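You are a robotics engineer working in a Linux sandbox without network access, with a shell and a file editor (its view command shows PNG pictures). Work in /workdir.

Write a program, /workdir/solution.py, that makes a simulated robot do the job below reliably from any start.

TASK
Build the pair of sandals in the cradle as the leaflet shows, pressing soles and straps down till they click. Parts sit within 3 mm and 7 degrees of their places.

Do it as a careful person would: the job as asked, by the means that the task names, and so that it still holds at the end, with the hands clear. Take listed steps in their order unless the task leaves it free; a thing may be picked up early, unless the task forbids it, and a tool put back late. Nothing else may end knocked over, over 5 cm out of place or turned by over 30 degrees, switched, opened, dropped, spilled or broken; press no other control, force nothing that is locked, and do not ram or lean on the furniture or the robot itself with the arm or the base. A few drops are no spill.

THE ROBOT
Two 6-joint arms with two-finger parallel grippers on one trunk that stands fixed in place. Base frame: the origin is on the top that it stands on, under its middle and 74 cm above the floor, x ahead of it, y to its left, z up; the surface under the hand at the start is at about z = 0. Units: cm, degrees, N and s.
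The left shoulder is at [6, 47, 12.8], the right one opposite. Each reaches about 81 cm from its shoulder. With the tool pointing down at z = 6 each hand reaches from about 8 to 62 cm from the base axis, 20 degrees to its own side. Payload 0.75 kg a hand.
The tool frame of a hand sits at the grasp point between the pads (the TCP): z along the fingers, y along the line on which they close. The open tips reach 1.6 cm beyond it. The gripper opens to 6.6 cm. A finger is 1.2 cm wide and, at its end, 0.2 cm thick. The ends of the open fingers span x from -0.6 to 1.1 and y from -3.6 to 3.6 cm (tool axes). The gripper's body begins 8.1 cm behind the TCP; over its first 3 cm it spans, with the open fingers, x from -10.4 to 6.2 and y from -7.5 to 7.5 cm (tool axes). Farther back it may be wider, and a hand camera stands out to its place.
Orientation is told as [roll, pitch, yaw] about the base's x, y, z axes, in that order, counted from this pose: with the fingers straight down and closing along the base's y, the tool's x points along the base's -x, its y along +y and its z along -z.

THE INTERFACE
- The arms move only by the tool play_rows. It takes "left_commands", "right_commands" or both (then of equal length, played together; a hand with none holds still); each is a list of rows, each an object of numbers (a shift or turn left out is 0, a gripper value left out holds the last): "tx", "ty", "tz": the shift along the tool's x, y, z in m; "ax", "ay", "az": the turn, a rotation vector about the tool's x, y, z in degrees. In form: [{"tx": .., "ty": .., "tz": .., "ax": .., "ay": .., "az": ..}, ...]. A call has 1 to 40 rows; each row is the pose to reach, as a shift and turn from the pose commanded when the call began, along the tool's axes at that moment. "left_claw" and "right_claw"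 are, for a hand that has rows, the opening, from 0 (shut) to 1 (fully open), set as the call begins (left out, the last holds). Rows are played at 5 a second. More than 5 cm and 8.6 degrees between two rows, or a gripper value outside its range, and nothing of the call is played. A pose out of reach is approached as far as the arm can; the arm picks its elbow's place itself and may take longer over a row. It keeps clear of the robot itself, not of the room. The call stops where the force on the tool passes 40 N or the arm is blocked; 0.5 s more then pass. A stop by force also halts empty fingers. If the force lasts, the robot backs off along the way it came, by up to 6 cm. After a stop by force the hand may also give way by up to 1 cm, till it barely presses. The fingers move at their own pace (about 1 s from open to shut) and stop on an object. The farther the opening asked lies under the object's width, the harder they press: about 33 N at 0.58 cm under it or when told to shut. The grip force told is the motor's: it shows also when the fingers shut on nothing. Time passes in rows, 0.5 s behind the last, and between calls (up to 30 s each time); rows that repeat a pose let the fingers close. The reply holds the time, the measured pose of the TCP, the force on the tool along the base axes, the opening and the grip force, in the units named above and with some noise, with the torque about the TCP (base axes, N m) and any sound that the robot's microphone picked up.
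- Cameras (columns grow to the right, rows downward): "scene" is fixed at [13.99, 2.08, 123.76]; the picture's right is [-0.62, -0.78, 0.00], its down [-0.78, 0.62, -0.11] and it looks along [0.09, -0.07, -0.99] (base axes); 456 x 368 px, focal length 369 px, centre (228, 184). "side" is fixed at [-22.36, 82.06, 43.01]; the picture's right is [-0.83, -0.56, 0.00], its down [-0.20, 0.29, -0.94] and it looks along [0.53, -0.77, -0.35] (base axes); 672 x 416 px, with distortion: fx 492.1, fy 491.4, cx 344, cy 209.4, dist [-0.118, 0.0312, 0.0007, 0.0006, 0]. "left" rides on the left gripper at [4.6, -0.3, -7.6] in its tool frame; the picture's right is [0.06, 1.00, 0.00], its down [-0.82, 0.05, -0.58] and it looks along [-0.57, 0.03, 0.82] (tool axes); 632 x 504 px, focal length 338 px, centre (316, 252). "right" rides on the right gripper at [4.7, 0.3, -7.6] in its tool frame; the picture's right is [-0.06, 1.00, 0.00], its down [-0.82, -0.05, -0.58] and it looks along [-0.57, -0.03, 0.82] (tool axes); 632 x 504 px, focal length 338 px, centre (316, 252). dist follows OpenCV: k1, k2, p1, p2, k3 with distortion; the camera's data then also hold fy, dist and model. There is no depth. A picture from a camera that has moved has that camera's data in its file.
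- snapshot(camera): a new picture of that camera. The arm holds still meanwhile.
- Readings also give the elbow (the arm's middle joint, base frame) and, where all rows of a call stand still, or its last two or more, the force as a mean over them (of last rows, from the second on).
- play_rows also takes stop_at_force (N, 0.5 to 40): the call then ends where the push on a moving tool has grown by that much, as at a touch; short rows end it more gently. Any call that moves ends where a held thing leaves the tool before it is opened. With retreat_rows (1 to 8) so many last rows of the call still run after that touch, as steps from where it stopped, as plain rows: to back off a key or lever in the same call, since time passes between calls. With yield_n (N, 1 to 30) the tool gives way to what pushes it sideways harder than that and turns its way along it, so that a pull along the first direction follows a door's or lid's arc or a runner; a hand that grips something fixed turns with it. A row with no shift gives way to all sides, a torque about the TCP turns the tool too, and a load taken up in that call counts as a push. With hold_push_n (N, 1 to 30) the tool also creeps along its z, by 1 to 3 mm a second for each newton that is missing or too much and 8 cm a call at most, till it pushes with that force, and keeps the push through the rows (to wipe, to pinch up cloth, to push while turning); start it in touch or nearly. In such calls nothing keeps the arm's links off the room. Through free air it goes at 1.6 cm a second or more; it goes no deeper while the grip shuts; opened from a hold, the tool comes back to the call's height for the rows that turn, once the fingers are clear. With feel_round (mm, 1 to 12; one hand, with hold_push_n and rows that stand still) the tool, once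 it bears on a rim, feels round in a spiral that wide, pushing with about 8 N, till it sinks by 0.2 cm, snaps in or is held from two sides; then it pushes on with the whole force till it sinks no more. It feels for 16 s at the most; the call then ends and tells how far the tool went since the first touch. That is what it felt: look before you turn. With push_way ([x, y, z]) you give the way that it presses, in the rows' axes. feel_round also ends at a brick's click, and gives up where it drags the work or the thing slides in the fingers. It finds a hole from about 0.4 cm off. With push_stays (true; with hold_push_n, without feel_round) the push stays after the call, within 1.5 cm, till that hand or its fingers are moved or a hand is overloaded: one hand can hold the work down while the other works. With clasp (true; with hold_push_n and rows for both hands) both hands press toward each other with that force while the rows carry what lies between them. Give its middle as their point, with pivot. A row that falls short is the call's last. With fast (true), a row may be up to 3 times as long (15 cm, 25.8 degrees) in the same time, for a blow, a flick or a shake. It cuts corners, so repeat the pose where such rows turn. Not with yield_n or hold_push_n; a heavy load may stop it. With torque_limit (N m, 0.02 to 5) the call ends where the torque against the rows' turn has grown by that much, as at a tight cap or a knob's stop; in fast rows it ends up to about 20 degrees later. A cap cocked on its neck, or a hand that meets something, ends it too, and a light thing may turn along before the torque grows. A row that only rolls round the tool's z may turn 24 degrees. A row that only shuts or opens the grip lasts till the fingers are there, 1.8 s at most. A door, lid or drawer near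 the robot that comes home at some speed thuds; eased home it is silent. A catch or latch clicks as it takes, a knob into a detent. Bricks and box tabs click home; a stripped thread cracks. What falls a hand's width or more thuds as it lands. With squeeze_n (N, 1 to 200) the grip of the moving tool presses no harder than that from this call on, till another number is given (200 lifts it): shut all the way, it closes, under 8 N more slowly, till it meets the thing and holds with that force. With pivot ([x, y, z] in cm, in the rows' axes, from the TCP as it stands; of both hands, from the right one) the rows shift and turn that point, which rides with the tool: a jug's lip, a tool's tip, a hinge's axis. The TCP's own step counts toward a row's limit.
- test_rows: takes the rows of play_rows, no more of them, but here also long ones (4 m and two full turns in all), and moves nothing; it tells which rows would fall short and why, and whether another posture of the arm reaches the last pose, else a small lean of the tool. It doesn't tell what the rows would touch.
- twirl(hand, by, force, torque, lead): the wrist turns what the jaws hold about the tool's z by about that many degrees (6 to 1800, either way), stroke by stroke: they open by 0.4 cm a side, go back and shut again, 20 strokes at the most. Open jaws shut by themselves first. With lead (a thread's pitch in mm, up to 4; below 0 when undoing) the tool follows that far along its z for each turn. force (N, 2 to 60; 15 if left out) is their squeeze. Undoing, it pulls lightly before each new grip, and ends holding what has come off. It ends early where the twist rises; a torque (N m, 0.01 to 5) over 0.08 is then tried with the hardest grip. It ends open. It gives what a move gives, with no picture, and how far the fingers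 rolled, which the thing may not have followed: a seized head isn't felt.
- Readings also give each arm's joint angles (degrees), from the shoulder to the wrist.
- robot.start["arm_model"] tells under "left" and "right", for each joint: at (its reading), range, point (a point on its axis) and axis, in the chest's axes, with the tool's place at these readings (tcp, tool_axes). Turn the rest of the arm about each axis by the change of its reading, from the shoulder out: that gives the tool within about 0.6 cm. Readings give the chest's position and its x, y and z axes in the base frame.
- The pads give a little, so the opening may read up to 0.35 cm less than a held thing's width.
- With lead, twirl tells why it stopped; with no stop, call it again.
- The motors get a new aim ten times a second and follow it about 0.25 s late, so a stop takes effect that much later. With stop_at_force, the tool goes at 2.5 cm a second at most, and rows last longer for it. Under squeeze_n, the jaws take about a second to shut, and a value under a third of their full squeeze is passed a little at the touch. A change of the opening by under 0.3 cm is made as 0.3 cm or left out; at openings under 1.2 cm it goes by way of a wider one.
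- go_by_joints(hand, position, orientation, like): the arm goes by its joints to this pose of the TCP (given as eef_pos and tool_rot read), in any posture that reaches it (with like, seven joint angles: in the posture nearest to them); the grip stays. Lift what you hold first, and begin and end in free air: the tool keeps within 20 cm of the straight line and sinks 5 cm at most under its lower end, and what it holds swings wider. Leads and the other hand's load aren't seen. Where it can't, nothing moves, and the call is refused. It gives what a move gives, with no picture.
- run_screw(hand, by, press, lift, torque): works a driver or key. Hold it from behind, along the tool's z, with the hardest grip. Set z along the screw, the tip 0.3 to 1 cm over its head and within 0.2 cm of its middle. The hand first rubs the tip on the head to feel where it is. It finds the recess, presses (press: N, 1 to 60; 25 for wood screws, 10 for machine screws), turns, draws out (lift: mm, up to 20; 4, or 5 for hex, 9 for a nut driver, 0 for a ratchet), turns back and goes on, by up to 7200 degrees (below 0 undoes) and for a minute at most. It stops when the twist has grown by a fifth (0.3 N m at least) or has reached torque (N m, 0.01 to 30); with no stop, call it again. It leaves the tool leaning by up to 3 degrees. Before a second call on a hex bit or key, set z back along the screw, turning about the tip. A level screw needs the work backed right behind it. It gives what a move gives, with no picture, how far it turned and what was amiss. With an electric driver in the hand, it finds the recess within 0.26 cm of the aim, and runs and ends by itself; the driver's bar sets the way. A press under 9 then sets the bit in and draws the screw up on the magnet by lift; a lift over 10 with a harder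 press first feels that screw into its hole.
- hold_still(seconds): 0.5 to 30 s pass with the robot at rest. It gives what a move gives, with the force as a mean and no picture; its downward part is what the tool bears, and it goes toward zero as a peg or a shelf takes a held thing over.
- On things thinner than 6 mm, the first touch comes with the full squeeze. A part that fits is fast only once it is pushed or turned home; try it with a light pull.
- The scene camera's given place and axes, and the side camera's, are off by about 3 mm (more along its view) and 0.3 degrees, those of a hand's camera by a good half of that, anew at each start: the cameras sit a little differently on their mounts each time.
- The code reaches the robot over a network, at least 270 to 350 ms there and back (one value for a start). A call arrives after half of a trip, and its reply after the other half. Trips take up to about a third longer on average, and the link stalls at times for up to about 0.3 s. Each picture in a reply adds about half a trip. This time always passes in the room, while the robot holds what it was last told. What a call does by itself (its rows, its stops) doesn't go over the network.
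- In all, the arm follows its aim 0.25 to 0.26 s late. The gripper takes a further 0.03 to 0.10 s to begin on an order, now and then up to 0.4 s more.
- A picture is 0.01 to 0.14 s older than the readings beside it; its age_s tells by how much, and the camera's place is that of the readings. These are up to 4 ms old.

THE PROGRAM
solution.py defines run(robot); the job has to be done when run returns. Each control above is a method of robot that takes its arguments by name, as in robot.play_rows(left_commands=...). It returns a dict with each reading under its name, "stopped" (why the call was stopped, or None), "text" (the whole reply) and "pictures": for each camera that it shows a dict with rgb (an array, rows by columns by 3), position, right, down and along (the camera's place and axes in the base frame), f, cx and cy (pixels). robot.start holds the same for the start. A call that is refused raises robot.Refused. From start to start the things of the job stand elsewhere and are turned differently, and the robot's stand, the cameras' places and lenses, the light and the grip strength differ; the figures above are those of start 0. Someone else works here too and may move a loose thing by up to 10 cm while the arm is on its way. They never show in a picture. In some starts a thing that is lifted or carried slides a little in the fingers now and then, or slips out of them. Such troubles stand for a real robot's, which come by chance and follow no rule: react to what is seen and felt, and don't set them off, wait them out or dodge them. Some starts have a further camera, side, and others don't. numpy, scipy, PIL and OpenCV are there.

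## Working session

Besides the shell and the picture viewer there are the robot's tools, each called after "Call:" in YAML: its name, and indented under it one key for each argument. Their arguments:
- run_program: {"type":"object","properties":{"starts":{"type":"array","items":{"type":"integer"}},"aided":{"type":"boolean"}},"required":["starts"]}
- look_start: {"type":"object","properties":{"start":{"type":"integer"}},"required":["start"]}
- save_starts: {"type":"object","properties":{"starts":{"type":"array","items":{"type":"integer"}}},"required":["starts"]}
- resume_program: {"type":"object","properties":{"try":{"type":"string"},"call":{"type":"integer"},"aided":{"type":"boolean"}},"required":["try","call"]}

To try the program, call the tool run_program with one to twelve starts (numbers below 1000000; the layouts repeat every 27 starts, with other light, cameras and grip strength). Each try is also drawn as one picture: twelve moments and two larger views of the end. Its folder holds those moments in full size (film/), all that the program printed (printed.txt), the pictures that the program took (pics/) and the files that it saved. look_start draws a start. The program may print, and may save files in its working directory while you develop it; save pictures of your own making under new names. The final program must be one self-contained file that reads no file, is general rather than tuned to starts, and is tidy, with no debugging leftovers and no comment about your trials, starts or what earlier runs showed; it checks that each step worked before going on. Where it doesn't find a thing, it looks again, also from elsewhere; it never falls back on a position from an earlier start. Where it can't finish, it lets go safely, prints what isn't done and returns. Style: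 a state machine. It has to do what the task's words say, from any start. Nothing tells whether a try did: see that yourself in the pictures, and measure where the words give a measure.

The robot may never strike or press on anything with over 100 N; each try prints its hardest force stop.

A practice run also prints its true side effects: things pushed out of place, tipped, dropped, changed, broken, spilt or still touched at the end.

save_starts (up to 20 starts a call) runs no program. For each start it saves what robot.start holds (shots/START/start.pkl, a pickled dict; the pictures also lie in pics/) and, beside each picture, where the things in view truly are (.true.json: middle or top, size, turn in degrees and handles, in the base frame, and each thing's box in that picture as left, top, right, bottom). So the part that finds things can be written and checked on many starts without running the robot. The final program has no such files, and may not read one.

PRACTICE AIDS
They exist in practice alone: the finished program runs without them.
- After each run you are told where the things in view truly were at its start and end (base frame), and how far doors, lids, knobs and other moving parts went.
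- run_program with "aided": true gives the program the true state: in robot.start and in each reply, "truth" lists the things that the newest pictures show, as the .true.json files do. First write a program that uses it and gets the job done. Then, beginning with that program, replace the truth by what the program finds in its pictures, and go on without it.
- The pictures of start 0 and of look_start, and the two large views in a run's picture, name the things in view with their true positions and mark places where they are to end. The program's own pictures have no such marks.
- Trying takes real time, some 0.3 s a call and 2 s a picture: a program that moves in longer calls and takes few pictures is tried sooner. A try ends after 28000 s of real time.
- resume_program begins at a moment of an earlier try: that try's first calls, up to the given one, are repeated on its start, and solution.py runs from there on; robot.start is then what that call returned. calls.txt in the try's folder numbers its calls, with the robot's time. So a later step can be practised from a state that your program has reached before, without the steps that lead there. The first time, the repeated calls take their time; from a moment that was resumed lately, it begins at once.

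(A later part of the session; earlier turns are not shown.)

```bash
cd /workdir; cat src/g_bench.py src/h_plan.py
```

```text
from f_sight import *
# ------------------------------------------------------- what is on the bench


def share(votes):
    return votes[0] / (votes.sum() + 1e-6)


def fit_share(counts):
    """The share of the edge points that fit; where few show, they count for less."""
    return counts[1] / (counts[0] + 10)


def evidence(view, paint, known):
    """For each pixel: 1 where the paint shows and no known thing accounts for it, -1 where its background shows."""
    table = np.zeros(UNSEEN + 1, "f4")
    table[[CORK, BROWN]] = -0.25 if paint in STRAP_PAINTS else -1
    table[[BENCH, WHITE]], table[GREY], table[paint] = -1, -0.5 * (paint != WHITE), 1
    scores = table[view.paints]
    for thing in known:
        if thing.shape.paint == paint:
            scores[view.silhouette(thing.shape, thing.pose, 2) & (scores > 0)] = 0
    return scores


class Witnesses:
    """The views that best show one spot, asked about a thing of one paint."""

    def __init__(self, views, spot, paint, known, count=6):
        def worth(view):
            near = view.shows(view.project(spot + grid([-2, 0, 2], [-2, 0, 2], [0.5]))).mean()
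            return near * (put(inv(view.camera), spot)[Z] > 3) / norm(view.camera[:3, 3] - spot)

        self.views = sorted((view for view in views if worth(view) > 0.006), key=worth, reverse=True)[:count]
        self.scores = [evidence(view, paint, known) for view in self.views]
        self.distances = [cv2.distanceTransform((view.paints != paint).astype(np.uint8), cv2.DIST_L2, 5) for view in self.views]

    def votes(self, shape, pose):
        """How many square centimetres of the silhouettes speak for the shape being there, and how many against."""
        votes = np.zeros(2)
        for view, scores in zip(self.views, self.scores):
            inside = cv2.erode(view.silhouette(shape, pose).astype(np.uint8), np.ones((2, 2), np.uint8))
            seen = scores[inside > 0] * (put(inv(view.camera) @ pose, shape.middle)[Z] / view.focal) ** 2
            votes += seen.clip(0).sum(), -seen.clip(None, 0).sum()
        return votes

    def contain(self, shape, pose):
        """Moves the shape till it lies within its paint in all the views."""
        points = shape.edges[::len(shape.edges) // 130 + 1]
        points = points[:, 0] - 0.05 * (points[:, 2] + points[:, 3])
        backs = [inv(view.camera) for view in self.views]

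        def misses(step):
            placed, errors, weights = nudged(pose, step, shape.middle), [], []
            for view, back, scores, distances in zip(self.views, backs, self.scores, self.distances):
                seen = put(back @ placed, points)
                pixels = view.pixels(seen).astype("f4")[None]
                errors.append(cv2.remap(distances, pixels, None, cv2.INTER_LINEAR)[0] * seen[:, Z] / view.focal)
                weights.append(cv2.remap(scores, pixels, None, cv2.INTER_NEAREST)[0] != 0)
            return np.concatenate(errors), 60.0 * np.concatenate(weights)

        step, lean = np.zeros(6), 15 if shape.paint in STRAP_PAINTS else 0.5
        for scale in (4, 1.5, 0.6, 0.3):
            step = settle(misses, step, np.array([2, 2, 1 if len(self.views) > 1 else 0.1, lean, lean, 25]), scale, 2)
        return nudged(pose, step, shape.middle)


def trace(views, shape, pose, others, slack, reaches):
    """Lays the edges of a shape on those in the views. Returns its pose and how many edge points show and fit."""
    backs = [inv(view.camera) for view in views]

    def scenes(step):
        placed = nudged(pose, step, shape.middle)
        return [[(shape, back @ placed), *((other.shape, back @ other.pose) for other in others)] for back in backs]

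    step, counts = align(views, scenes, slack, reaches, fitted=1)
    return nudged(pose, step, shape.middle), counts.sum(0)


def trace_lying(views, part, others, reaches):
    """Like trace, but the part is taken to lean on something only if that fits clearly better."""
    steady = trace(views, part.shape, part.settled, others, (0.4, 0.4, 0.15, 0.1, 0.1, 6), reaches)
    if fit_share(steady[1]) > 0.8:
        return steady
    leaning = trace(views, part.shape, part.pose, others, (0.4, 0.4, 0.3, 5, 5, 6), reaches)
    return leaning if fit_share(leaning[1]) > fit_share(steady[1]) + 0.1 else steady


class Bench:
    """Where the fixtures, the loose parts and the parts that are built in are."""

    def __init__(self, fixtures):
        self.cradle, *self.racks, self.leaflet = fixtures
        self.loose, self.built = [], []
        self.room = room_heights(self.cradle, self.leaflet)

    @property
    def things(self):
        return [self.cradle, *self.racks, *self.built, *self.loose]

    def goal(self, kind, side):
        return self.cradle.pose @ seat(side) @ kind.offset(side)

    def spots(self, around=None, radius=np.inf):
        """Points of the bench on which a part could lie."""
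        spots = put(self.cradle.pose, level(grid(*(np.arange(low + 1, high, 3.0) for low, high in zip(BENCH_FROM, BENCH_TO))), 0))
        spots = spots[(widen(self.room, 1, 0)[cells_of(spots)] == 0) & (spots[:, X] > -4)]
        return spots if around is None else spots[norm(spots[:, None, :2] - np.array(around)[:, :2], axis=2).min(1) < radius]

    def side_for(self, part):
        """The sandal that a loose part is best built into."""
        done = [other.side for other in self.of(part.kind, self.built)]
        twins = [other for other in self.of(part.kind, self.loose) if other is not part]
        if part.kind.handed or done:
            return -done[0] if done else part.side
        return 1 if part.middle[Y] > (twins[0] if twins else self.cradle).middle[Y] else -1

    def obstacles(self, arm, *without, floor=0):
        return Obstacles(arm, self.room, [thing for thing in self.things if thing not in without], floor)

    def over(self, thing, depth):
        """The loose parts that lie over a thing, or no more than this depth below its top."""
        top = height_map(thing.cloud, np.nan)
        return [part for part in self.loose if part is not thing and norm(part.middle - thing.middle) < 18
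                and (height_map(part.cloud, np.nan, np.fmin) > top - depth).sum() > 2]

    def near(self, spot, reach, but=None):
        return [thing for thing in self.things if thing is not but
                and norm(put(thing.pose, thing.shape.cloud[::9]) - spot, axis=1).min() < reach]

    def loose_near(self, pose):
        return [part for part in self.loose if norm(part.middle - pose[:3, 3]) < 20]

    def holds(self, points, margin=0.0):
        local = put(inv(self.cradle.pose), points)[..., :2]
        return ((local > BENCH_FROM - margin) & (local < BENCH_TO + margin)).all(-1)

    def read(self, view):
        """Labels the view's paints, leaving out what is not on the bench."""
        view.find_paints(view.arm.tint)
        rows, columns = view.paints.shape
        coarse = grid(np.arange(0.5, rows, 2), np.arange(0.5, columns, 2))[:, ::-1]
        beyond = ~self.holds(view.spot(coarse, 0), -0.4).reshape((rows + 1) // 2, -1).repeat(2, 0).repeat(2, 1)
        view.paints[beyond[:rows, :columns] | view.blocked | view.silhouette(LEAFLET, self.leaflet.pose, 4)] = UNSEEN

    def blobs(self, views, paint, least):
        """The patches of a paint, the largest first, each with its view, its pixels and its area."""
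        found = []
        for view in views:
            mask = cv2.morphologyEx((view.paints == paint).astype(np.uint8), cv2.MORPH_OPEN, np.ones((2, 2), np.uint8))
            for thing in self.things:
                if thing.shape.paint == paint:
                    mask[view.silhouette(thing.shape, thing.pose, 4)] = 0
            count, labels, stats, centres = cv2.connectedComponentsWithStats(mask)
            for k in np.flatnonzero(stats[1:, cv2.CC_STAT_AREA] > 60) + 1:
                depth = put(inv(view.camera), view.spot(centres[k], 0.8))[Z]
                area = stats[k, cv2.CC_STAT_AREA] * (depth / view.focal) ** 2
                if area > least and norm(view.spot(centres[k], 0.8) - view.camera[:3, 3]) < 58:
                    found.append((area / depth, view, np.argwhere(labels == k)[:, ::-1]))
        return [item[1:] for item in sorted(found, key=lambda item: -item[0])]

    def guesses(self, view, pixels, kinds, tilts):
        """The kinds and poses that could make a patch, the most likely first."""
        under = [put(thing.pose, thing.shape.corners)[:, Z].max() for thing in (self.cradle, *self.built)
                 if thing.shape.paint in (GREY, WHITE, CORK, BROWN)
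                 and view.silhouette(thing.shape, thing.pose)[tuple(pixels.T[::-1])].mean() > 0.3]
        spot = view.spot(pixels.mean(0), max(under, default=0) + 0.8) - [0, 0, 0.8]
        scores, found = evidence(view, kinds[0].paint, self.things), []
        for kind in kinds:
            shape, (cell, pace) = kind.shapes[1], (0.3, 6) if kind.handed else (0.16, 12)
            for rest in resting(shape, *[tilt @ turn for turn in kind.rests for tilt in tilts]):
                matches = view.search(scores, shape, spin(Z, np.arange(0, 360, pace)) @ rest, spot,
                                      0.5 * np.ptp(shape.corners, axis=0).max(), cell)
                other = next(match for match in matches if apart(match[2], matches[0][2])[1] > 80)
                found += [(match[0], kind, match[2]) for match in (matches[0], other)]
        found.sort(key=lambda item: -item[0])
        return [(kind, pose) for strength, kind, pose in found[:8] if strength > 0.55 * found[0][0]]

    def identify(self, views, view, pixels, kinds):
        """The part that makes a patch, if any does."""
        spot = view.spot(pixels.mean(0), 0.8)
        witnesses, others = Witnesses(views, spot, kinds[0].paint, self.things), self.near(spot, 14)
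        found, rivals = [], []
        for tilts in (SAME, np.r_[spin(X, [-35, 35]), spin(Y, [-35, 35])])[:1 if kinds[0].handed else 2]:
            for kind, pose in self.guesses(view, pixels, kinds, tilts) if witnesses.views else []:
                pose = witnesses.contain(kind.shapes[1], pose)
                votes = witnesses.votes(kind.shapes[1], pose)
                found.append((share(votes), Thing(kind.shapes[1], pose, kind, weight=votes @ [1, -2])))
            found.sort(key=lambda item: -item[1].weight)
            if not found or not 0.4 < found[0][0] < 0.88:
                break
        for agreement, part in found:
            new = not any(rival.kind is part.kind and rival.offset_from(part.pose).max() < 0.6 for rival in rivals)
            if (new and agreement > 0.75 and part.weight > 0.7 * found[0][1].weight and len(rivals) < 3
                    and view.silhouette(part.shape, part.pose, 3)[tuple(pixels.T[::-1])].mean() > 0.3):
                part.fits = {side: trace_lying(witnesses.views, replace(part, shape=shape), others, (6, 4, 3, 2, 2))
                             for side, shape in part.kind.shapes.items() if part.kind.handed or side > 0}
                part.take_side(max(part.fits, key=lambda side: part.fits[side][1][1]))
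                rivals.append(part)
        return max((part for part in rivals if part.fit > 0.5), key=lambda part: part.fit * part.weight ** 0.5, default=None)

    @property
    def due(self):
        """The kind whose turn it is."""
        return next((kind for kind in KINDS if len(self.of(kind, self.built)) < 2), None)

    def seated_parts(self, views):
        """The parts, not known so far, that show in the places that are to be filled next."""
        found = []
        for side in (1, -1):
            part = Thing(self.due.shapes[side], raised(self.goal(self.due, side), 0.1), self.due, side, weight=np.inf)
            if not any(norm(other.middle - part.middle) < 2 for other in self.of(self.due, self.things)):
                if self.confirm(part, Witnesses(views, part.middle, self.due.paint, [], 3).views, 0) and self.in_place(part, side, 0.2):
                    found.append(part)
        return found

    def take_stock(self, views):
        """Brings the list of loose parts up to date with what these views show."""
        for view in views:
            self.read(view)
        unseen = []
        for part in list(self.loose):
            votes = Witnesses(views, part.middle, part.kind.paint, []).votes(part.shape, part.pose)
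            if votes.sum() < 2:
                unseen.append(part)
            elif share(votes) < 0.6:
                self.loose.remove(part)
        seated = self.seated_parts(views)
        self.loose += seated
        for paint in dict.fromkeys(kind.paint for kind in KINDS):
            kinds = [kind for kind in KINDS if kind.paint == paint and len(self.of(kind, self.built)) < 2]
            new, patience = [part for part in seated if part.kind in kinds], 6
            for view, pixels in self.blobs(views, paint, 14 if kinds[0].handed else 1.2) if kinds else []:
                known = any(view.silhouette(part.shape, part.pose, 4)[tuple(pixels.T[::-1])].mean() > 0.6 for part in new)
                if patience and not known:
                    part = self.identify(views, view, pixels, kinds)
                    patience -= not part
                    if part:
                        new.append(part)
                        self.loose.append(part)
            for kind in kinds:
                self.weed(kind, self.of(kind, new), self.of(kind, unseen))

    def weed(self, kind, new, unseen):
        """Keeps no more than a pair of a kind, and of soles a left and a right one."""
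        while len(self.of(kind, self.things)) > 2:
            moved = [part for part in unseen if min(norm(part.middle - other.middle) for other in new) < 14]
            extra = moved[0] if moved else min(self.of(kind, self.loose), key=lambda part: part.weight)
            self.loose.remove(extra)
            new, unseen = [part for part in new if part is not extra], [part for part in unseen if part is not extra]
        pair = self.of(kind, self.things)
        new = [part for part in new if part.fits]
        if kind.handed and new and len(pair) == 2 and pair[0].side == pair[1].side:
            unsure = min(new, key=lambda part: abs(part.fits[1][1][1] - part.fits[-1][1][1]))
            unsure.take_side(-unsure.side)

    @staticmethod
    def of(kind, things):
        return [thing for thing in things if thing.kind is kind]

    def confirm(self, part, views, lenience):
        """Brings a loose part's pose up to date from close views. Tells if it is still about where it was."""
        others = self.near(part.middle, 14, part)
        witnesses = Witnesses(views, part.middle, part.kind.paint, others)
        for attempt in range(2 if witnesses.views else 0):
            start = replace(part, pose=witnesses.contain(part.shape, part.pose)) if attempt else part
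            pose, counts = trace_lying(views, start, others, (12, 8, 5, 3, 2))
            fitted, painted = fit_share(counts) + lenience, share(witnesses.votes(part.shape, pose)) + lenience
            if fitted > 0.5 and painted > 0.8 or fitted > 0.66 and painted > 0.5:
                part.pose = pose
                return True
        return False

    def register(self, view, side, hiding):
        """Fits the cradle and the sandals, which have some play in it, to a view.

        Returns the motion from where the sandal of this side should be to where this arm finds it.
        """
        back, pivot = inv(view.camera), view.camera[:3, 3] + 14 * view.camera[:3, Z]
        own = [part for part in self.built if part.side == side]
        things = [*own, *(part for part in self.built if part.side != side), self.cradle,
                  *(rack for rack in self.racks if norm(rack.middle - pivot) < 30)]

        def motion(numbers, which, play):
            sandal = self.cradle.pose @ seat(which)
            return nudged(np.eye(4), numbers[:6], pivot) @ sandal @ flat(*play) @ inv(sandal)

        def scenes(numbers):
            motions = {which: motion(numbers, which, play) for which, play in ((side, numbers[6:9]), (-side, numbers[9:]), (0, (0, 0, 0)))}
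            return [[*((thing.shape, back @ motions[thing.side] @ thing.pose) for thing in things),
                     *((thing.shape, back @ thing.pose) for thing in hiding)]]

        slack = [0.15, 0.15, 0.1, 0.25, 0.25, 0.25] + [0.08, 0.08, 0.5] * 2
        numbers, _ = align([view], scenes, slack, (9, 5, 3), fitted=len(things))
        if own:
            scene = scenes(numbers)[0]
            outlines = [view.outline(shape, pose, scene) for shape, pose in scene[:len(own)]]
            points = np.concatenate([put(part.pose, outline[0]) for part, outline in zip(own, outlines)])
            plays = grid(np.linspace(-0.3, 0.3, 15), np.linspace(-0.3, 0.3, 15), np.linspace(-1.5, 1.5, 11))
            scores = view.on_edges(view.slopes(0.8), put(back @ motion(numbers, side, plays.T), points),
                                   np.concatenate([outline[2] for outline in outlines]))
            numbers[6:9] = plays[np.argmax(scores - 10 * norm(plays / slack[6:9], axis=1))]
        numbers, counts = align([view], scenes, slack, (3, 2, 2), numbers, len(things))
        if fit_share(counts[0]) < 0.45:
            raise Trouble("the cradle doesn't look as it should")
        return motion(numbers, side, numbers[6:9])

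    def in_place(self, part, side, slack=0.0):
        """Whether a part is where it belongs, or only waits to be pressed home."""
        sideways = 0.55 if len(part.kind.turns) > 2 else 0.3
        return (part.offset_from(raised(self.goal(part.kind, side), 0.12)) - slack < [sideways, sideways, 0.3]).all()


def fit_held(view, part, hold, width, others=()):
    """The pose in the tool's axes of the part between the fingers; None if it isn't there."""
    back, shape = inv(view.arm.lens), part.shape
    tool = view.camera @ back
    squash = min((view.arm.reading("opening") + 0.15) / width, 1) if part.kind.soft else 1
    view.find_paints(view.arm.tint)
    scores = evidence(view, part.kind.paint, [])

    def moved(start, numbers):
        return nudged(start, numbers[:6], put(inv(start), PAD))

    def squashed(pose, more=0):
        return pose @ np.diag([1, squash + more, 1, 1])

    def cover(pose):
        return scores[view.silhouette(shape, tool @ squashed(pose)) & ~view.blocked]

    def slid():
        steps = grid(np.linspace(-1.6, 1.6, 5), [0], [-0.5, 0.3, 1.1], [0], np.arange(-48, 49, 8), [0])
        poses = [moved(hold, step * part.kind.distinct) for step in steps]
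        return sorted(poses, key=lambda pose: -cover(pose).sum())[:3]

    def fit(start, reaches=(16, 10, 6, 3, 2)):
        def scenes(numbers):
            return [[(shape, back @ squashed(moved(start, numbers), numbers[6])),
                     *((other.shape, inv(view.camera) @ other.pose) for other in others)]]

        slack = [*np.multiply([0.4, 0.08, 0.3, 2, 8, 2], part.kind.distinct), 0.05 if part.kind.soft else 1e-4]
        numbers, counts = align([view], scenes, slack, reaches, fitted=1)
        pose = moved(start, numbers)
        covered = cover(pose)
        return fit_share(counts[0]) - 0.2 * ((covered > 0).sum() <= 0.25 * len(covered)), covered.sum(), pose

    found = [fit(hold, (4, 3, 2)), fit(hold)]
    if max(quality for quality, _, _ in found) < 0.65:
        found += map(fit, slid())
    most = max(100, *(covered for _, covered, _ in found))
    quality, _, pose = max(found, key=lambda item: item[0] + 0.6 * item[1] / most)
    return pose if quality > 0.45 else None
from g_bench import *
# ------------------------------------------------------------------ planning

OUT_OF_REACH = 20


@dataclass
class Move:
    """One arm takes one part to a pose: into the sandal of a side, or aside to be built in there later."""
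    cost: float
    arm: Hand
    part: Thing
    grasp: Grasp
    target: np.ndarray
    side: int
    builds: bool
    clear_of: tuple = ()  # the parts that it makes way for


def cheapest(moves):
    return min((move for move in moves if move and move.cost < np.inf), key=lambda move: move.cost, default=None)


def letting_go(grasps):
    return replace(grasps.closed, opening=grasps.release)


class Descents:
    """The grasps with which a hand can come straight down on a part that lies in one attitude, pads about level."""

    def __init__(self, part, pose, grasps):
        tools = pose @ part.kind.turns[:, None] @ grasps.pose
        lean = np.abs(tools[..., Z, Y])
        turn, k = np.nonzero((lean < 0.6) & (tools[..., Z, Z] < -0.3))
        points = put(tools[turn, k], fingers(FINGER_SKIN, grasps.opening[k]))
        free = ~(points[..., Z] < height_map(put(pose, part.shape.cloud), empty=-9)[cells_of(points)]).any(-1)
        self.size, self.turn, self.k = lean.shape, turn[free], k[free]
        self.tools, self.openings = part.kind.turns[self.turn] @ grasps.pose[self.k], grasps.opening[self.k]
        self.costs = 4 * lean[self.turn, self.k] + grasps.cost[self.k]

    def efforts(self, obstacles, poses):
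        """How hard it is to hold the part in these poses: by pose, by the part's turn and by grasp."""
        efforts = np.full((len(poses), *self.size), np.inf)
        efforts[:, self.turn, self.k] = obstacles.effort(poses[:, None] @ self.tools, self.openings) + self.costs
        return efforts


class Planner:
    """Finds moves for one part that is meant for the sandal of a side, leaving some other parts out of account."""

    def __init__(self, bench, arms, part, side, without=()):
        self.bench, self.part, self.kind, self.side = bench, part, part.kind, side
        self.obstacles = {arm: bench.obstacles(arm, part, *without) for arm in arms}
        self.grasps = self.kind.grasps(part.side)

    def takes(self):
        """For each arm, the grasps with which it can take the part where it lies, the best first."""
        pose, takes = self.part.grounded, {}
        descents = Descents(self.part, pose, self.grasps)
        for arm, obstacles in self.obstacles.items():
            efforts = descents.efforts(obstacles, pose[None])[0]
            grasps = replace(self.grasps, pose=self.kind.turns[efforts.argmin(0)] @ self.grasps.pose, cost=efforts.min(0))
            if np.isfinite(grasps.cost).any():
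                takes[arm] = grasps[grasps.cost.argsort()[:np.isfinite(grasps.cost).sum()]]
        return takes

    def seatings(self, arm, grasps, leeway=0.0):
        """By turn and grasp: how hard it is to build the part in."""
        goal = raised(self.bench.goal(self.kind, self.side), leeway)
        descents = Descents(self.part, goal, replace(letting_go(grasps), cost=np.where(grasps.final, 0, np.inf)))
        return 1.5 * descents.efforts(self.obstacles[arm], goal[None])[0] + grasps.cost

    def build_in(self, takes, leeway=0.0):
        moves = []
        for arm, grasps in takes.items():
            costs = self.seatings(arm, grasps, leeway)
            turn, k = np.unravel_index(costs.argmin(), costs.shape)
            target = self.bench.goal(self.kind, self.side) @ self.kind.turns[turn]
            moves.append(Move(costs.min(), arm, self.part, grasps[k], target, self.side, True))
        return cheapest(moves)

    def free_spots(self, taken):
        """Places on the bench with room for the part, the handiest first, and their costs."""
        room = cv2.distanceTransform((~taken).astype(np.uint8), cv2.DIST_L2, 5) * CELL
        spots = level(grid(np.arange(4, 70, 3.0), np.arange(-66, 67, 3.0)), 0)
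        spots = spots[self.bench.holds(spots, -8) & (room[cells_of(spots)] > 3)]
        costs = (0.03 * norm(spots - self.part.middle, axis=1) + 0.03 * norm(spots - self.bench.cradle.middle, axis=1)
                 - 0.2 * room[cells_of(spots)].clip(0, 8))
        return zip(spots[costs.argsort()], np.sort(costs) - costs.min(initial=np.inf))

    def lay_aside(self, takes, leeway=0.0, clear_of=()):
        """A move to a free place from which the part can best be built in."""
        best, shape = None, self.part.shape
        taken = np.all([obstacles.maps[-1] > 0 for obstacles in self.obstacles.values()], 0)
        for thing in clear_of:
            taken |= widen(height_map(thing.cloud), 4, 0) > 0
        spots, cloud = list(self.free_spots(taken)), shape.cloud[::len(shape.cloud) // 200 + 1]
        finals = self.grasps[self.grasps.final & (self.grasps.cost < 1.2)]
        seatings = {arm: self.seatings(arm, finals).min(0) for arm in self.obstacles}
        for rank, rest in enumerate(resting(shape, *self.kind.rests[:2]) if takes else []):
            agains = {arm: Descents(self.part, rest, replace(finals, cost=costs)[np.isfinite(costs)]) for arm, costs in seatings.items()}
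            leaves = {arm: Descents(self.part, rest, letting_go(grasps[:60])) for arm, grasps in takes.items()}
            for tried, (spot, detour) in enumerate(spots[:30] + spots[30::4]):
                if best and (best.cost < 3 * rank + detour + 3 or tried > 30 and best.cost < 10):
                    break
                poses = shift(*spot) @ spin(Z, np.arange(0, 360, 20)) @ rest
                poses = poses[~taken[cells_of(put(poses, cloud))].any(-1)]
                onward = np.min([again.efforts(self.obstacles[arm], poses).min((1, 2), initial=OUT_OF_REACH)
                                 for arm, again in agains.items()], 0)
                poses, onward = poses[onward.argsort()[:8]], np.sort(onward)[:8]
                for arm, leave in leaves.items() if len(poses) else ():
                    costs = leave.efforts(self.obstacles[arm], raised(poses, leeway)) + onward[:, None, None] + detour + 3 * rank
                    i, turn, k = np.unravel_index(costs.argmin(), costs.shape)
                    target = poses[i] @ self.kind.turns[turn]
                    best = cheapest([best, Move(costs.min(), arm, self.part, takes[arm][k], target, self.side, False, clear_of)])
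        return best

    def best(self, takes):
        """Builds the part in, or first lays it aside where that is much easier."""
        direct = self.build_in(takes)
        if direct and direct.cost < 5.5:
            return direct
        aside = self.lay_aside(takes)
        return cheapest([direct, aside and replace(aside, cost=aside.cost + 1.5 + 3 * self.part.moves)])


def next_move(bench, arms, part, builds=True, waiting=()):
    """The next move toward building a part in, or only toward getting it out of the way of those that are waiting."""
    side, waiting = bench.side_for(part), (*waiting, part)
    goal = Thing(part.shape, bench.goal(part.kind, side))
    above = bench.over(part, 0.35) + (bench.over(goal, 50) if builds else [])
    if len(waiting) > 4:
        return None
    for other in above:
        if other not in waiting:
            return next_move(bench, arms, other, False, waiting)

    def plan(*without):
        planner = Planner(bench, arms, part, side, without)
        return planner.best(planner.takes()) if builds else planner.lay_aside(planner.takes(), clear_of=waiting[:-1])

    move = plan()
    if move and (move.cost < OUT_OF_REACH or not builds):
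        return move
    neighbours = [other for other in bench.loose if other not in waiting
                  and (other in bench.near(part.middle, 11) or builds and other in bench.near(goal.middle, 11))]
    eased = plan(*neighbours) if neighbours else None
    if eased and (not move or eased.cost < OUT_OF_REACH):
        gains = [(cheapest([plan(other)]) or replace(eased, cost=99)).cost + 0.1 * norm(other.middle - part.middle) for other in neighbours]
        for k in np.argsort(gains):
            if clearing := next_move(bench, arms, neighbours[k], False, waiting):
                return clearing
    return move


def plan_press(bench, arms, point, likely):
    """The arm and the tool's pose for pressing on a point of a sandal with the shut fingertips."""
    yaw, slant, heading = grid([-90, 90, -60, 60, -120, 120], [0, 12, 24], np.arange(0, 360, 45)).T
    tools = point @ spin(Z, heading) @ spin(Y, slant) @ spin(Z, yaw - heading) @ DOWN @ shift(*-TIP)
    costs = [bench.obstacles(arm).effort(raised(tools, 0.6), 0) + slant / 12 + np.abs(np.abs(yaw) - 90) / 60 + (arm is not likely)
             for arm in arms]
    if np.isinf(costs).all():
        raise Trouble("no hand can press there")
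    i, k = np.unravel_index(np.argmin(costs), np.shape(costs))
    return arms[i], tools[k]
```

```bash
cd /workdir; cat src/e_room.py src/f_sight.py; cat dev/devrun.py; cat dev/build.py
```

```text
from e_kinds import *
from d_arm import *
# ----------------------------------------------------------------- obstacles

CELL = 0.25
MAP_X, MAP_Y = np.arange(-45, 95, CELL), np.arange(-90, 90, CELL)
MARGINS = ((0, -0.3), (0.25, 0.1), (0.9, 0.7), (1.8, 1.6))  # sideways and upward
BRUSHING = 7
PARK = np.array([0, -35, 110, 0, 105, 0.0])
POISE, HOVER = 1.7, 3.9
NOTHING = np.zeros((0, 3))
UPPER_ARM, FOREARM = grid([-3.5], [-4, 4], [22, 33.5]), grid([-4, 5, 14, 23, 32], [-4, 4], [-3.5, 3.5])
# Changes of shoulder and elbow that lift the hand or draw it in, for the way round an obstacle.
DETOURS = [np.array([0, lift, bend, 0, 0, 0]) for lift, bend in
           ((0, 0), (-4, 0), (-8, 2), (-12, 14), (-15, 2), (4, -14), (-26, 30), (-26, 10), (12, -30), (-42, 44), (-42, 15))]


def room_heights(cradle, leaflet):
    """The heights of the walls, the leaflet, the next table and the robot's stand, cell by cell."""
    cells = level(grid(MAP_X, MAP_Y), 0)
    x, y = cells[:, X], cells[:, Y]
    on_bench, on_leaflet = put(inv(cradle.pose), cells), put(inv(leaflet.pose), cells)
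    to_arm = np.hypot(x - 6, np.abs(y) - 47)
    heights = np.max([100 * ((on_bench[:, X] > BENCH_TO[X]) | (on_bench[:, Y] < BENCH_FROM[Y])),
                      3 * (on_bench[:, Y] > BENCH_TO[Y] + 2), 30 * (on_bench[:, Y] > BENCH_TO[Y] + 12),
                      np.interp(on_leaflet[:, X], *EASEL.T) * (np.abs(on_leaflet[:, Y]) < 21),
                      16 * (np.hypot(x, y) < 5.5), 100 * ((x < 3.5) & (np.abs(y) < 3.5)),
                      5 * (to_arm < 11), 17 * (to_arm < 8), 12 * ((x < 6) & (np.abs(np.abs(y) - 47) < 8))], 0)
    return heights.reshape(len(MAP_X), len(MAP_Y)).astype("f4")


def strain(postures):
    """0 in the middle of the joints' ranges, about 1 near their ends."""
    beyond = np.maximum([-120, -60, 45, -70, 40, -150] - postures, postures - [120, 45, 145, 70, 108, 150])
    return ((beyond.clip(0) / [30, 20, 22, 40, 13, 18]) ** 2).sum(-1)


def stand_off(tool, distance=5):
    return raised(tool, POISE) @ shift(z=-distance)


def cells_of(points):
    rows = np.rint((points[..., X] - MAP_X[0]) / CELL).astype(int).clip(0, len(MAP_X) - 1)
    return rows, np.rint((points[..., Y] - MAP_Y[0]) / CELL).astype(int).clip(0, len(MAP_Y) - 1)


def height_map(points, empty=0, extreme=np.fmax):
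    heights = np.full((len(MAP_X), len(MAP_Y)), empty, "f4")
    extreme.at(heights, cells_of(points), points[:, Z].astype("f4"))
    return heights


def widen(heights, sideways, upward):
    size = 2 * round(sideways / CELL) + 1
    wide = cv2.dilate(heights, cv2.getStructuringElement(cv2.MORPH_ELLIPSE if size < 20 else cv2.MORPH_RECT, (size, size)))
    return wide + upward * (wide > 0)


class Obstacles:
    """What one arm has to keep clear of while the other is parked."""

    def __init__(self, arm, room, things, floor=0.0, doubt=0.0):
        heights = np.maximum(room, height_map(np.concatenate([NOTHING, *(thing.cloud for thing in things)]), empty=floor))
        heights[np.ix_(MAP_X < 35, np.abs(MAP_Y + 47 * arm.side) < 10)] = 100
        self.arm, self.maps = arm, [widen(widen(heights, doubt, doubt), *margin) for margin in MARGINS]

    def touches(self, points):
        cells = cells_of(points)
        return [(points[..., Z] < heights[cells]).any(-1) for heights in self.maps]

    def crowding(self, postures, opening, cargo=NOTHING):
        """For each posture: 0 where the arm has room, more where it is tight, infinite where it would hit or can't go."""
        cost = np.full(len(postures), np.inf)
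        k = np.flatnonzero(((postures > LOWEST) & (postures < HIGHEST)).all(-1))
        links, tools = self.arm.links(postures[k]), self.arm.tool(postures[k])
        tips = put(tools, fingers(FINGER_SKIN, np.broadcast_to(opening, len(postures))[k]))
        tips = np.concatenate([tips, put(tools, cargo)], 1)
        bulk = np.concatenate([put(tools, BODY_SKIN), put(links[:, 1], UPPER_ARM), put(links[:, 2], FOREARM)], 1)
        (hit, brushed, near, close), (_, _, bumped, grazed) = self.touches(tips), self.touches(bulk)
        hit |= bumped | (bulk[..., Z] < 1).any(-1)
        for link, axis, radius in ((1, Z, 6), (2, X, 3.5)):
            local = put(inv(links[:, link]) @ tools, BODY_SKIN[BODY_SKIN[:, Z] > -14])
            local[..., axis] -= local[..., axis].clip(0, 30)
            hit |= ((local ** 2).sum(-1) < radius ** 2).any(-1)
        cost[k] = np.where(hit, np.inf, BRUSHING * brushed + near + 0.3 * close + grazed)
        return cost

    def effort(self, tools, opening):
        """How hard it is to come down to these tool poses, if need be without a look from farther back."""
        shape, tools = tools.shape[:-2], tools.reshape(-1, 4, 4)
        postures = self.arm.solve(np.array([tools, raised(tools, HOVER), stand_off(tools)]))
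        cost = np.where(((postures > LOWEST) & (postures < HIGHEST))[:2].all((0, 2)), strain(postures[:2]).max(0), np.inf)
        opening = np.broadcast_to(opening, shape).ravel()
        for posture, most in ((postures[0], np.inf), (postures[2], 0.7)):
            k = np.flatnonzero(np.isfinite(cost))
            cost[k] += np.minimum(self.crowding(posture[k], opening[k]), most)
        return cost.reshape(shape)

    def vantage(self, tool, opening):
        """The posture for a look at what lies between the fingers in this pose."""
        postures = self.arm.solve(np.array([stand_off(tool), stand_off(tool, 2.5), raised(tool, HOVER)]))
        return postures[np.argmin(self.crowding(postures, opening) + strain(np.nan_to_num(postures)) / 2 + [0, 1, 2])]

    def route(self, start, goal, opening, cargo=NOTHING):
        """Postures that lead from start to goal, as low and as directly as there is room for."""
        pairs = sorted(np.ndindex(len(DETOURS), len(DETOURS)), key=lambda pair: sum(pair) + max(pair))
        ways = [[start + DETOURS[i], goal + DETOURS[j]] for i, j in pairs]
        dice = np.random.default_rng(0)
        for _ in range(400):
            first, middle, last = dice.choice(DETOURS[1:], 3)
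            between = start + (goal - start) * dice.random(6) + middle + dice.normal(0, [15, 6, 10, 10, 10, 20])
            ways.append([start + first, between, goal + last])
        best, chosen = np.inf, None
        for rank, way in enumerate(ways):
            if best <= 0.05 * rank or rank > len(pairs) and best < 40:
                break
            stops = [start, *np.clip(way, LOWEST + 1, HIGHEST - 1), goal]
            path = np.concatenate([np.linspace(a, b, int(np.abs((b - a) * [1, 1, 0.8, 0.4, 0.4, 0.25]).max() / 1.2) + 2)[1:]
                                   for a, b in zip(stops, stops[1:])])
            costs = self.crowding(path, opening, cargo)
            at_start, at_goal = ((np.cumsum(some < BRUSHING) == 0) & (np.arange(len(path)) < 4) for some in (costs, costs[::-1]))
            cost = np.where(at_start | at_goal[::-1], 3, np.where(costs < BRUSHING, costs, np.inf)).sum() + 0.05 * rank
            if cost < best:
                best, chosen = cost, np.array(stops[1:])
        if chosen is None:
            raise Trouble(f"the {self.arm.hand} arm finds no free way")
        return chosen
from e_room import *
# ------------------------------------------------------------------ the bench


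def find_fixtures(view):
    """The cradle, the two racks and the leaflet in the overview."""
    view.find_paints(bench_tint([view]))
    yaws = spin(Z, np.arange(-30, 31, 1.5))

    def find(shape, paints, against, spot, reach, least):
        scores = (np.isin(view.paints, paints) - np.where(view.paints == BENCH, 1, against * ~np.isin(view.paints, paints)))
        _, fit, pose = view.search(scores.astype("f4"), shape, yaws, np.array(spot, float), reach, 0.4)[0]
        if fit < least:
            raise Trouble("the cradle, a rack or the leaflet doesn't show")
        return Thing(shape, pose)

    cradle = find(CRADLE, [GREY, WHITE], 0, [32, 0, 0], 22, 0.5)
    racks = [find(RACKS[side], [CORK], 0, put(cradle.pose, [15, 28 * side, 0]), 10, 0.2) for side in (1, -1)]
    leaflet = find(LEAFLET, [WHITE], 0.3, put(cradle.pose, [28, 0, 0]), 18, 0.3)
    return [cradle, *racks, find(LEAFLET, [WHITE], 0.3, leaflet.pose[:3, 3], 3, 0.3)]


def aimed(lens, target, distance, heading, slant, roll):
    """Tool poses whose camera looks at the target; slant counts from straight down."""
    camera = shift(*target) @ spin(Z, heading) @ spin(Y, -slant) @ spin(Z, roll + 90) @ DOWN @ shift(z=-distance)
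    return camera @ inv(lens)


def spread(postures, count):
    """So many of the postures, as unlike one another as can be."""
    scaled = postures / [10, 20, 30, 30, 25, 50]
    chosen = [norm(scaled - np.median(scaled, 0), axis=1).argmin()]
    while len(chosen) < count:
        chosen.append(norm(scaled[:, None] - scaled[chosen], axis=2).min(1).argmax())
    return postures[chosen]


def tour(start, postures):
    left = list(postures)
    while left:
        start = left.pop(np.argmin([np.abs((posture - start) * [2, 1, 1, 0.6, 0.6, 0.5]).max() for posture in left]))
        yield start


class Hand(Arm):
    """An arm with its camera."""

    def __init__(self, link, hand):
        super().__init__(link, hand)
        self.told = self.lens = self.tint = self.sample = None

    def mount(self, picture):
        """Finds out how the camera sits, from a picture of the open fingers. Tells how well they fit."""
        self.sample = View(picture)
        self.told = inv(self.nominal(self.posture)) @ self.sample.camera
        self.lens, fit = fit_lens(self.sample, self.told, self.reading("opening"))
        self.mask(self.sample)
        return fit

    def mask(self, view):
        for piece in FINGER:
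            for finger in np.split(put(inv(self.lens), fingers(piece, self.reading("opening"))), 2):
                if finger[:, Z].min() > 0.5:
                    view.block(finger)

    def look(self):
        view = View(self.link.call("snapshot", camera=self.hand)["pictures"][self.hand])
        view.arm, view.posture = self, self.invert(view.camera @ inv(self.told))
        if np.isnan(view.posture).any():
            view.posture = self.posture
        view.camera = self.tool(view.posture) @ self.lens
        self.mask(view)
        return view

    def close_views(self, thing, count, obstacles):
        """Postures, as unlike as can be, from which the camera looks at a thing."""
        ways = grid([22, 32], np.arange(-180, 180, 30), [0, 18, 36], np.arange(-90, 91, 45))
        postures = self.solve(aimed(self.lens, thing.pose[:3, 3], *ways.T))
        postures = postures[(postures[:, 4] > 35) & (np.abs(postures[:, [3, 5]]) < [80, 140]).all(1)]
        postures = postures[obstacles.crowding(postures, 6.6) == 0]
        return spread(postures, count) if len(postures) else []

    def wide_views(self, spots, obstacles, leaflet, height):
        """Postures from which the camera sees each spot twice, as far as it can."""
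        out, heading, slant, roll = grid(np.arange(14, 55, 8), np.arange(-110, 111, 12), [0, 20], [-40, 0, 40]).T
        postures = self.solve(shift(*self.shoulder[:2], height) @ spin(Z, heading) @ shift(out) @ spin(Y, slant) @ spin(Z, roll) @ DOWN)
        postures = postures[obstacles.crowding(postures, 6.6) == 0]
        cameras, back = self.tool(postures) @ self.lens, inv(leaflet.pose)
        ahead = put(inv(cameras), spots)
        pixels = self.sample.pixels(ahead)
        seen = self.sample.shows(pixels) & (np.abs(pixels - self.sample.centre) < [270, 215]).all(-1) & (norm(ahead, axis=-1) < 48)
        for camera, shown in zip(cameras, seen):
            shown[shown] = ~LEAFLET.hides(put(back, camera[:3, 3]), put(back, spots[shown]))
        chosen, times = [], np.zeros(len(spots), int)
        while True:
            gains = seen @ np.array([1, 0.4, 0])[times.clip(0, 2)]
            for k in chosen:
                gains[norm(cameras[:, :3, 3] - cameras[k, :3, 3], axis=1) < 7] = 0
            if gains.max(initial=0) < 3:
                return postures[chosen]
            chosen.append(gains.argmax())
            times += seen[chosen[-1]]


def landmarks(view, scene):
    """Which shape of the scene shows most, some points of it, their pixels and how far these can be trusted."""
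    turn = inv(view.swivel(scene))

    def moved(step):
        return [[(shape, inv(to_pose(step)) @ turn @ pose) for shape, pose in scene]]

    step, counts = align([view], moved, [2, 2, 2, 4, 4, 4], (14, 10, 7, 4, 2))
    outlines = [view.outline(shape, pose, []) for shape, pose in moved(step)[0]]
    k = np.argmax([len(outline[0]) for outline in outlines])
    return k, outlines[k][0][::20], outlines[k][1][::20], 0.1 * (counts[0, 1] / (counts[0, 0] + 1)) ** 4


def calibrate(arms, close, wide, fixtures):
    """Fits the errors of the arms and the places of the fixtures to close and wide views. Tells if that worked."""
    starts = [thing.pose for thing in fixtures]
    slack = np.r_[np.tile([2] * 6 + [0.04, 0.07] + [0.15] * 3 + [0.3] * 3, 2), np.tile([1, 1, 1.5], len(fixtures))]

    def scenes(numbers, views=close):
        poses = [start @ flat(*step) for start, step in zip(starts, numbers[28:].reshape(-1, 3))]
        errors = dict(zip(arms, numbers[:28].reshape(2, 14)))
        backs = [inv(view.arm.tool(view.posture, errors[view.arm]) @ view.arm.lens) for view in views]
        return [[(thing.shape, back @ pose) for thing, pose in zip(fixtures, poses)] for back in backs]

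    def misses(numbers):
        errors = [view.pixels(put(scene[k][1], points)) - pixels
                  for view, scene, (k, points, pixels, _) in zip(close, scenes(numbers), marks)]
        return np.concatenate(errors).ravel(), np.repeat([mark[3] for mark in marks], [error.size for error in errors])

    guess = np.zeros(len(slack))
    for _ in range(3):
        marks = [landmarks(view, scene) for view, scene in zip(close, scenes(guess))]
        for scale in (60, 20, 6):
            guess = settle(misses, guess, slack, scale, 2)
        guess, counts = align(close, scenes, slack, (6, 3), guess)
        if np.percentile(counts[:, 1] / (counts[:, 0] + 1), 15) > 0.6:
            break
    else:
        return False
    guess, _ = align(close + wide, lambda numbers: scenes(numbers, close + wide), slack, (5, 2), guess)
    for arm, errors in zip(arms, guess[:28].reshape(2, 14)):
        arm.errors = errors
    for thing, step in zip(fixtures, guess[28:].reshape(-1, 3)):
        thing.pose = thing.pose @ flat(*step)
    for view in close + wide:
        view.camera = view.arm.tool(view.posture) @ view.arm.lens
    return True
"""Runs the job with a log of states and fits (log.txt) and a record of all replies (rec.pkl)."""
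import sys,pickle,time,traceback,os; sys.path[:0]=['/workdir/src']
import i_job,g_bench,d_arm,h_plan,c_vision
from i_job import *
np.set_printoptions(precision=2,suppress=True,linewidth=220)
STATES='set_up find_cradle calibrate search choose approach take weigh_up carry set_down aim insert push release inspect tamp press review reseat tick_off recover finish'.split()
class G: states={}; resume=None; job=None; n=0; rec=[]; looks=[]; truth=None; f=None; t0=time.time(); last=None; stop=None
def log(*a): print(*a,file=G.f,flush=True)
def fm(v,p=2): return '['+' '.join(f'{x:.{p}f}' for x in np.ravel(v))+']'
def tinfo(t): return (KINDS.index(t.kind),t.side,t.pose.copy())
def truth_near(part,spot):
    c=[t for t in G.truth or [] if t['name'].endswith(part.kind.name)]
    if not c: return ''
    t=min(c,key=lambda t:norm(t['centre']-spot)); return f"truth d={fm(spot-t['centre'])} yaw {t['yaw']} tilt {t['tilt']}"
def wrap(o,name,fn):
    old=getattr(o,name); setattr(o,name,lambda *a,**k: fn(old,*a,**k))
def call(old,s,c,**k):
    before={a.hand:None if a.command is None else a.command.copy() for a in G.job.arms}
    r=old(s,c,**k); G.n+=1
    G.rec.append(dict(n=G.n,c=c,k=k,before=before,r={x:({m:{u:w for u,w in p.items() if u!='rgb'} for m,p in v.items()} if x=='pictures' else v) for x,v in r.items() if x!='text'}))
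    if r.get('truth'): G.truth=r['truth']
    if r.get('heard'): log('    heard',G.n,r['heard'])
    if r.get('stopped'): log('    STOPPED',G.n,r['stopped'])
    return r
def look(old,a):
    v=old(a); j=G.job; v.n=G.n; b=j.bench; m=j.move
    G.looks.append(dict(n=G.n,state=G.last,hand=a.hand,opening=a.reading('opening'),errors=a.errors,lens=a.lens,told=a.told,tint=a.tint,posture=v.posture,
        fixtures=[t.pose for t in (b.cradle,*b.racks,b.leaflet)],loose=[tinfo(t) for t in b.loose],built=[tinfo(t) for t in b.built],
        part=m and tinfo(m.part),side=m and m.side,grasp=m and m.grasp and vars(m.grasp),target=m and m.target,hold=j.hold,truth=G.truth))
    return v
def alg(old,*a,**k):
    r=old(*a,**k); G.counts=r[1].sum(0); G.numbers=r[0]; return r
def confirm(old,b,part,views,*k):
    p=part.pose; r=old(b,part,views,*k); log(f'    confirm {G.n} {r} moved',fm(part.middle-put(p,part.shape.middle)),f'{apart(p,part.pose)[1]:.1f}',getattr(G,'counts',''),truth_near(part,part.middle)); return r
def held(old,view,part,hold,*a):
    r=old(view,part,hold,*a)
    if r is None: log('    held',G.n,'NONE',G.counts,view.arm.reading('opening'))
    else: log('    held',G.n,fm(to_step(shift(*-PAD)@r@inv(hold)@shift(*PAD))),G.counts,f'sq {G.numbers[6]:.3f} op',view.arm.reading('opening'),truth_near(part,put(view.arm.pose@r,part.shape.middle)))
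    return r
def register(old,b,*h):
    try: return old(b,*h)
    finally: log('    register',G.n,fm(G.numbers),G.counts)
def close_in(old,a,goal,*k):
    n=G.n; r=old(a,goal,*k); log('    close_in',G.n-n,fm(r),'rot',fm(to_step(a.pose@inv(goal))[3:],1)); return r
def sink(old,a,d,*k):
    p=a.pose
    try: return old(a,d,*k)
    finally: log(f'    sink {G.n} {d:.2f} went',fm(put(a.pose,PAD)-put(p,PAD)),'F',a.reading('contact_force'),f'proud {G.job.proud():.2f}' if G.last in('insert','push') else '')
def bear(old,a,pt,f,*k):
    p=a.pose
    try: return old(a,pt,f,*k)
    finally: log(f'    bear {G.n} {f} went',fm(put(a.pose,pt)-put(p,pt)),fm(to_step(a.pose@inv(p))[3:],1),'F',a.reading('contact_force'))
def rub(old,a,*k):
    p=a.pose
    try: return old(a,*k)
    finally: log(f'    rub {G.n} went',fm(put(a.pose,PAD)-put(p,PAD)),'F',a.reading('contact_force'),f'proud {G.job.proud() if G.job.hold is not None else 9:.2f} op',a.reading('opening'))
def place(old,b,part,side,*k):
    r=old(b,part,side,*k); o=part.offset_from(raised(b.goal(part.kind,side),.12))
    if G.last!='choose' or r: log('    in_place',r,fm(o),fm(to_step(inv(b.goal(part.kind,side))@part.pose)),G.counts)
    return r
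def stock(old,b,views):
    r=old(b,views); log('    stock',len(views),'views:',len(b.loose),'loose',len(b.built),'built;','; '.join(f'{t.kind.name} {fm(t.middle,1)} t{np.degrees(np.arccos(t.pose[2,2])):.0f}' for t in b.loose)); return r
def desc(m):
    g=m.grasp; q0,q1=m.arm.solve(np.array([m.part.pose@g.pose,m.target@g.pose])); z=g.pose[:3,2]
    return f"{m.part.kind.name} {m.side} at {fm(m.part.middle,0)} c{m.cost:.1f} {m.arm.hand} w{g.width:.1f}+{g.opening-g.width:.1f} b{np.degrees(np.arctan2(z[0],-z[2])):.0f} q {fm(q0,0)} > {fm(q1,0)} {'' if m.builds else 'ASIDE '+fm(put(m.target,m.part.shape.middle),0)}"
def state(name):
    def f(old,j):
        G.last=name
        if name not in('carry','release','tick_off','choose'): log(f'  {name} @{G.n} {time.time()-G.t0:.0f}s')
        if name=='approach' or name=='carry' and not j.move.builds: log('MOVE' if name=='approach' else '    to',desc(j.move))
        if name=='tick_off': log('DONE',j.move.part.kind.name,j.move.side,'@',G.n)
        if name in('choose','weigh_up','aim'): keep(j,name)
        if G.stop and G.stop(j,name): return None
        try: return old(j)
        except Trouble as t: log('TROUBLE',G.n,name,t); raise
        except Exception: log('TROUBLE',G.n,name,'EXC'); log(traceback.format_exc()); raise
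        finally:
            if name in('calibrate','tick_off'): save()
    return f
def shared():
    d={f'k{i}':k for i,k in enumerate(KINDS)}; d.update({f's{i}_{s}':k.shapes[s] for i,k in enumerate(KINDS) for s in(1,-1)}); d.update(c=CRADLE,l=LEAFLET,r1=RACKS[1],r2=RACKS[-1],link=G.job.link,a0=G.job.arms[0],a1=G.job.arms[1]); return d
def keep(j,name):
    import io; ids={id(v):k for k,v in shared().items()}
    class P(pickle.Pickler):
        def persistent_id(s,o): return ids.get(id(o)) if not isinstance(o,np.ndarray) or o is not j.bench.room else 'room'
    b=io.BytesIO(); P(b).dump((name,{k:v for k,v in vars(j).items() if k!='views'},[{k:v for k,v in vars(a).items() if k!='sample'} for a in j.arms],j.link.clicks)); G.states[G.n]=b.getvalue()
    if 'samples' not in G.states: G.states['samples']=[a.sample for a in j.arms]
def restore(j,run,n):
    import io,glob; st=pickle.load(open(glob.glob(f'/workdir/runs/{run}*')[0]+'/rec.pkl','rb'))['states']; sh=shared()
    class U(pickle.Unpickler):
        def persistent_load(s,k): return sh.get(k)
    name,d,arms,j.link.clicks=U(io.BytesIO(st[n])).load(); vars(j).update(d); j.troubles=[]; G.n=n
    for a,d,sm in zip(j.arms,arms,st['samples']): vars(a).update(d); a.sample=sm
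    j.bench.room=room_heights(j.bench.cradle,j.bench.leaflet); j.set_up=getattr(j,name)
def save(): pickle.dump(dict(rec=G.rec,looks=G.looks,states=G.states),open('rec.pkl','wb'))
def install():
    wrap(Link,'call',call); wrap(Hand,'look',look); wrap(Bench,'confirm',confirm); wrap(i_job,'fit_held',held); wrap(Bench,'register',register)
    wrap(g_bench,'align',alg); wrap(Arm,'close_in',close_in); wrap(Arm,'sink',sink); wrap(Arm,'rub',rub); wrap(Bench,'in_place',place); wrap(Arm,'bear_down',bear); wrap(Bench,'take_stock',stock)
    for n in STATES:
        if hasattr(Job,n): wrap(Job,n,state(n))
def run(robot):
    G.f=open('log.txt','w'); install(); G.job=j=Job(robot)
    if G.resume: restore(j,*G.resume)
    try: j.run()
    except BaseException: log(traceback.format_exc()); raise
    finally: save(); print('calls',G.n,'moves',j.moves,'troubles',len(j.troubles),f'{time.time()-G.t0:.0f}s')
"""python3 dev/build.py [out]: concatenates src/ into one file."""
import glob,re,sys
parts=[re.sub(r'^from [a-i]_\w+ import \*\n','',open(f).read(),flags=re.M).strip('\n') for f in sorted(glob.glob('/workdir/src/[a-i]_*.py'))]
out=sys.argv[1] if len(sys.argv)>1 else '/workdir/solution.py'
open(out,'w').write('\n\n\n'.join(parts)+'\n'); compile(open(out).read(),out,'exec'); print(out,sum(1 for _ in open(out)),'lines')
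```

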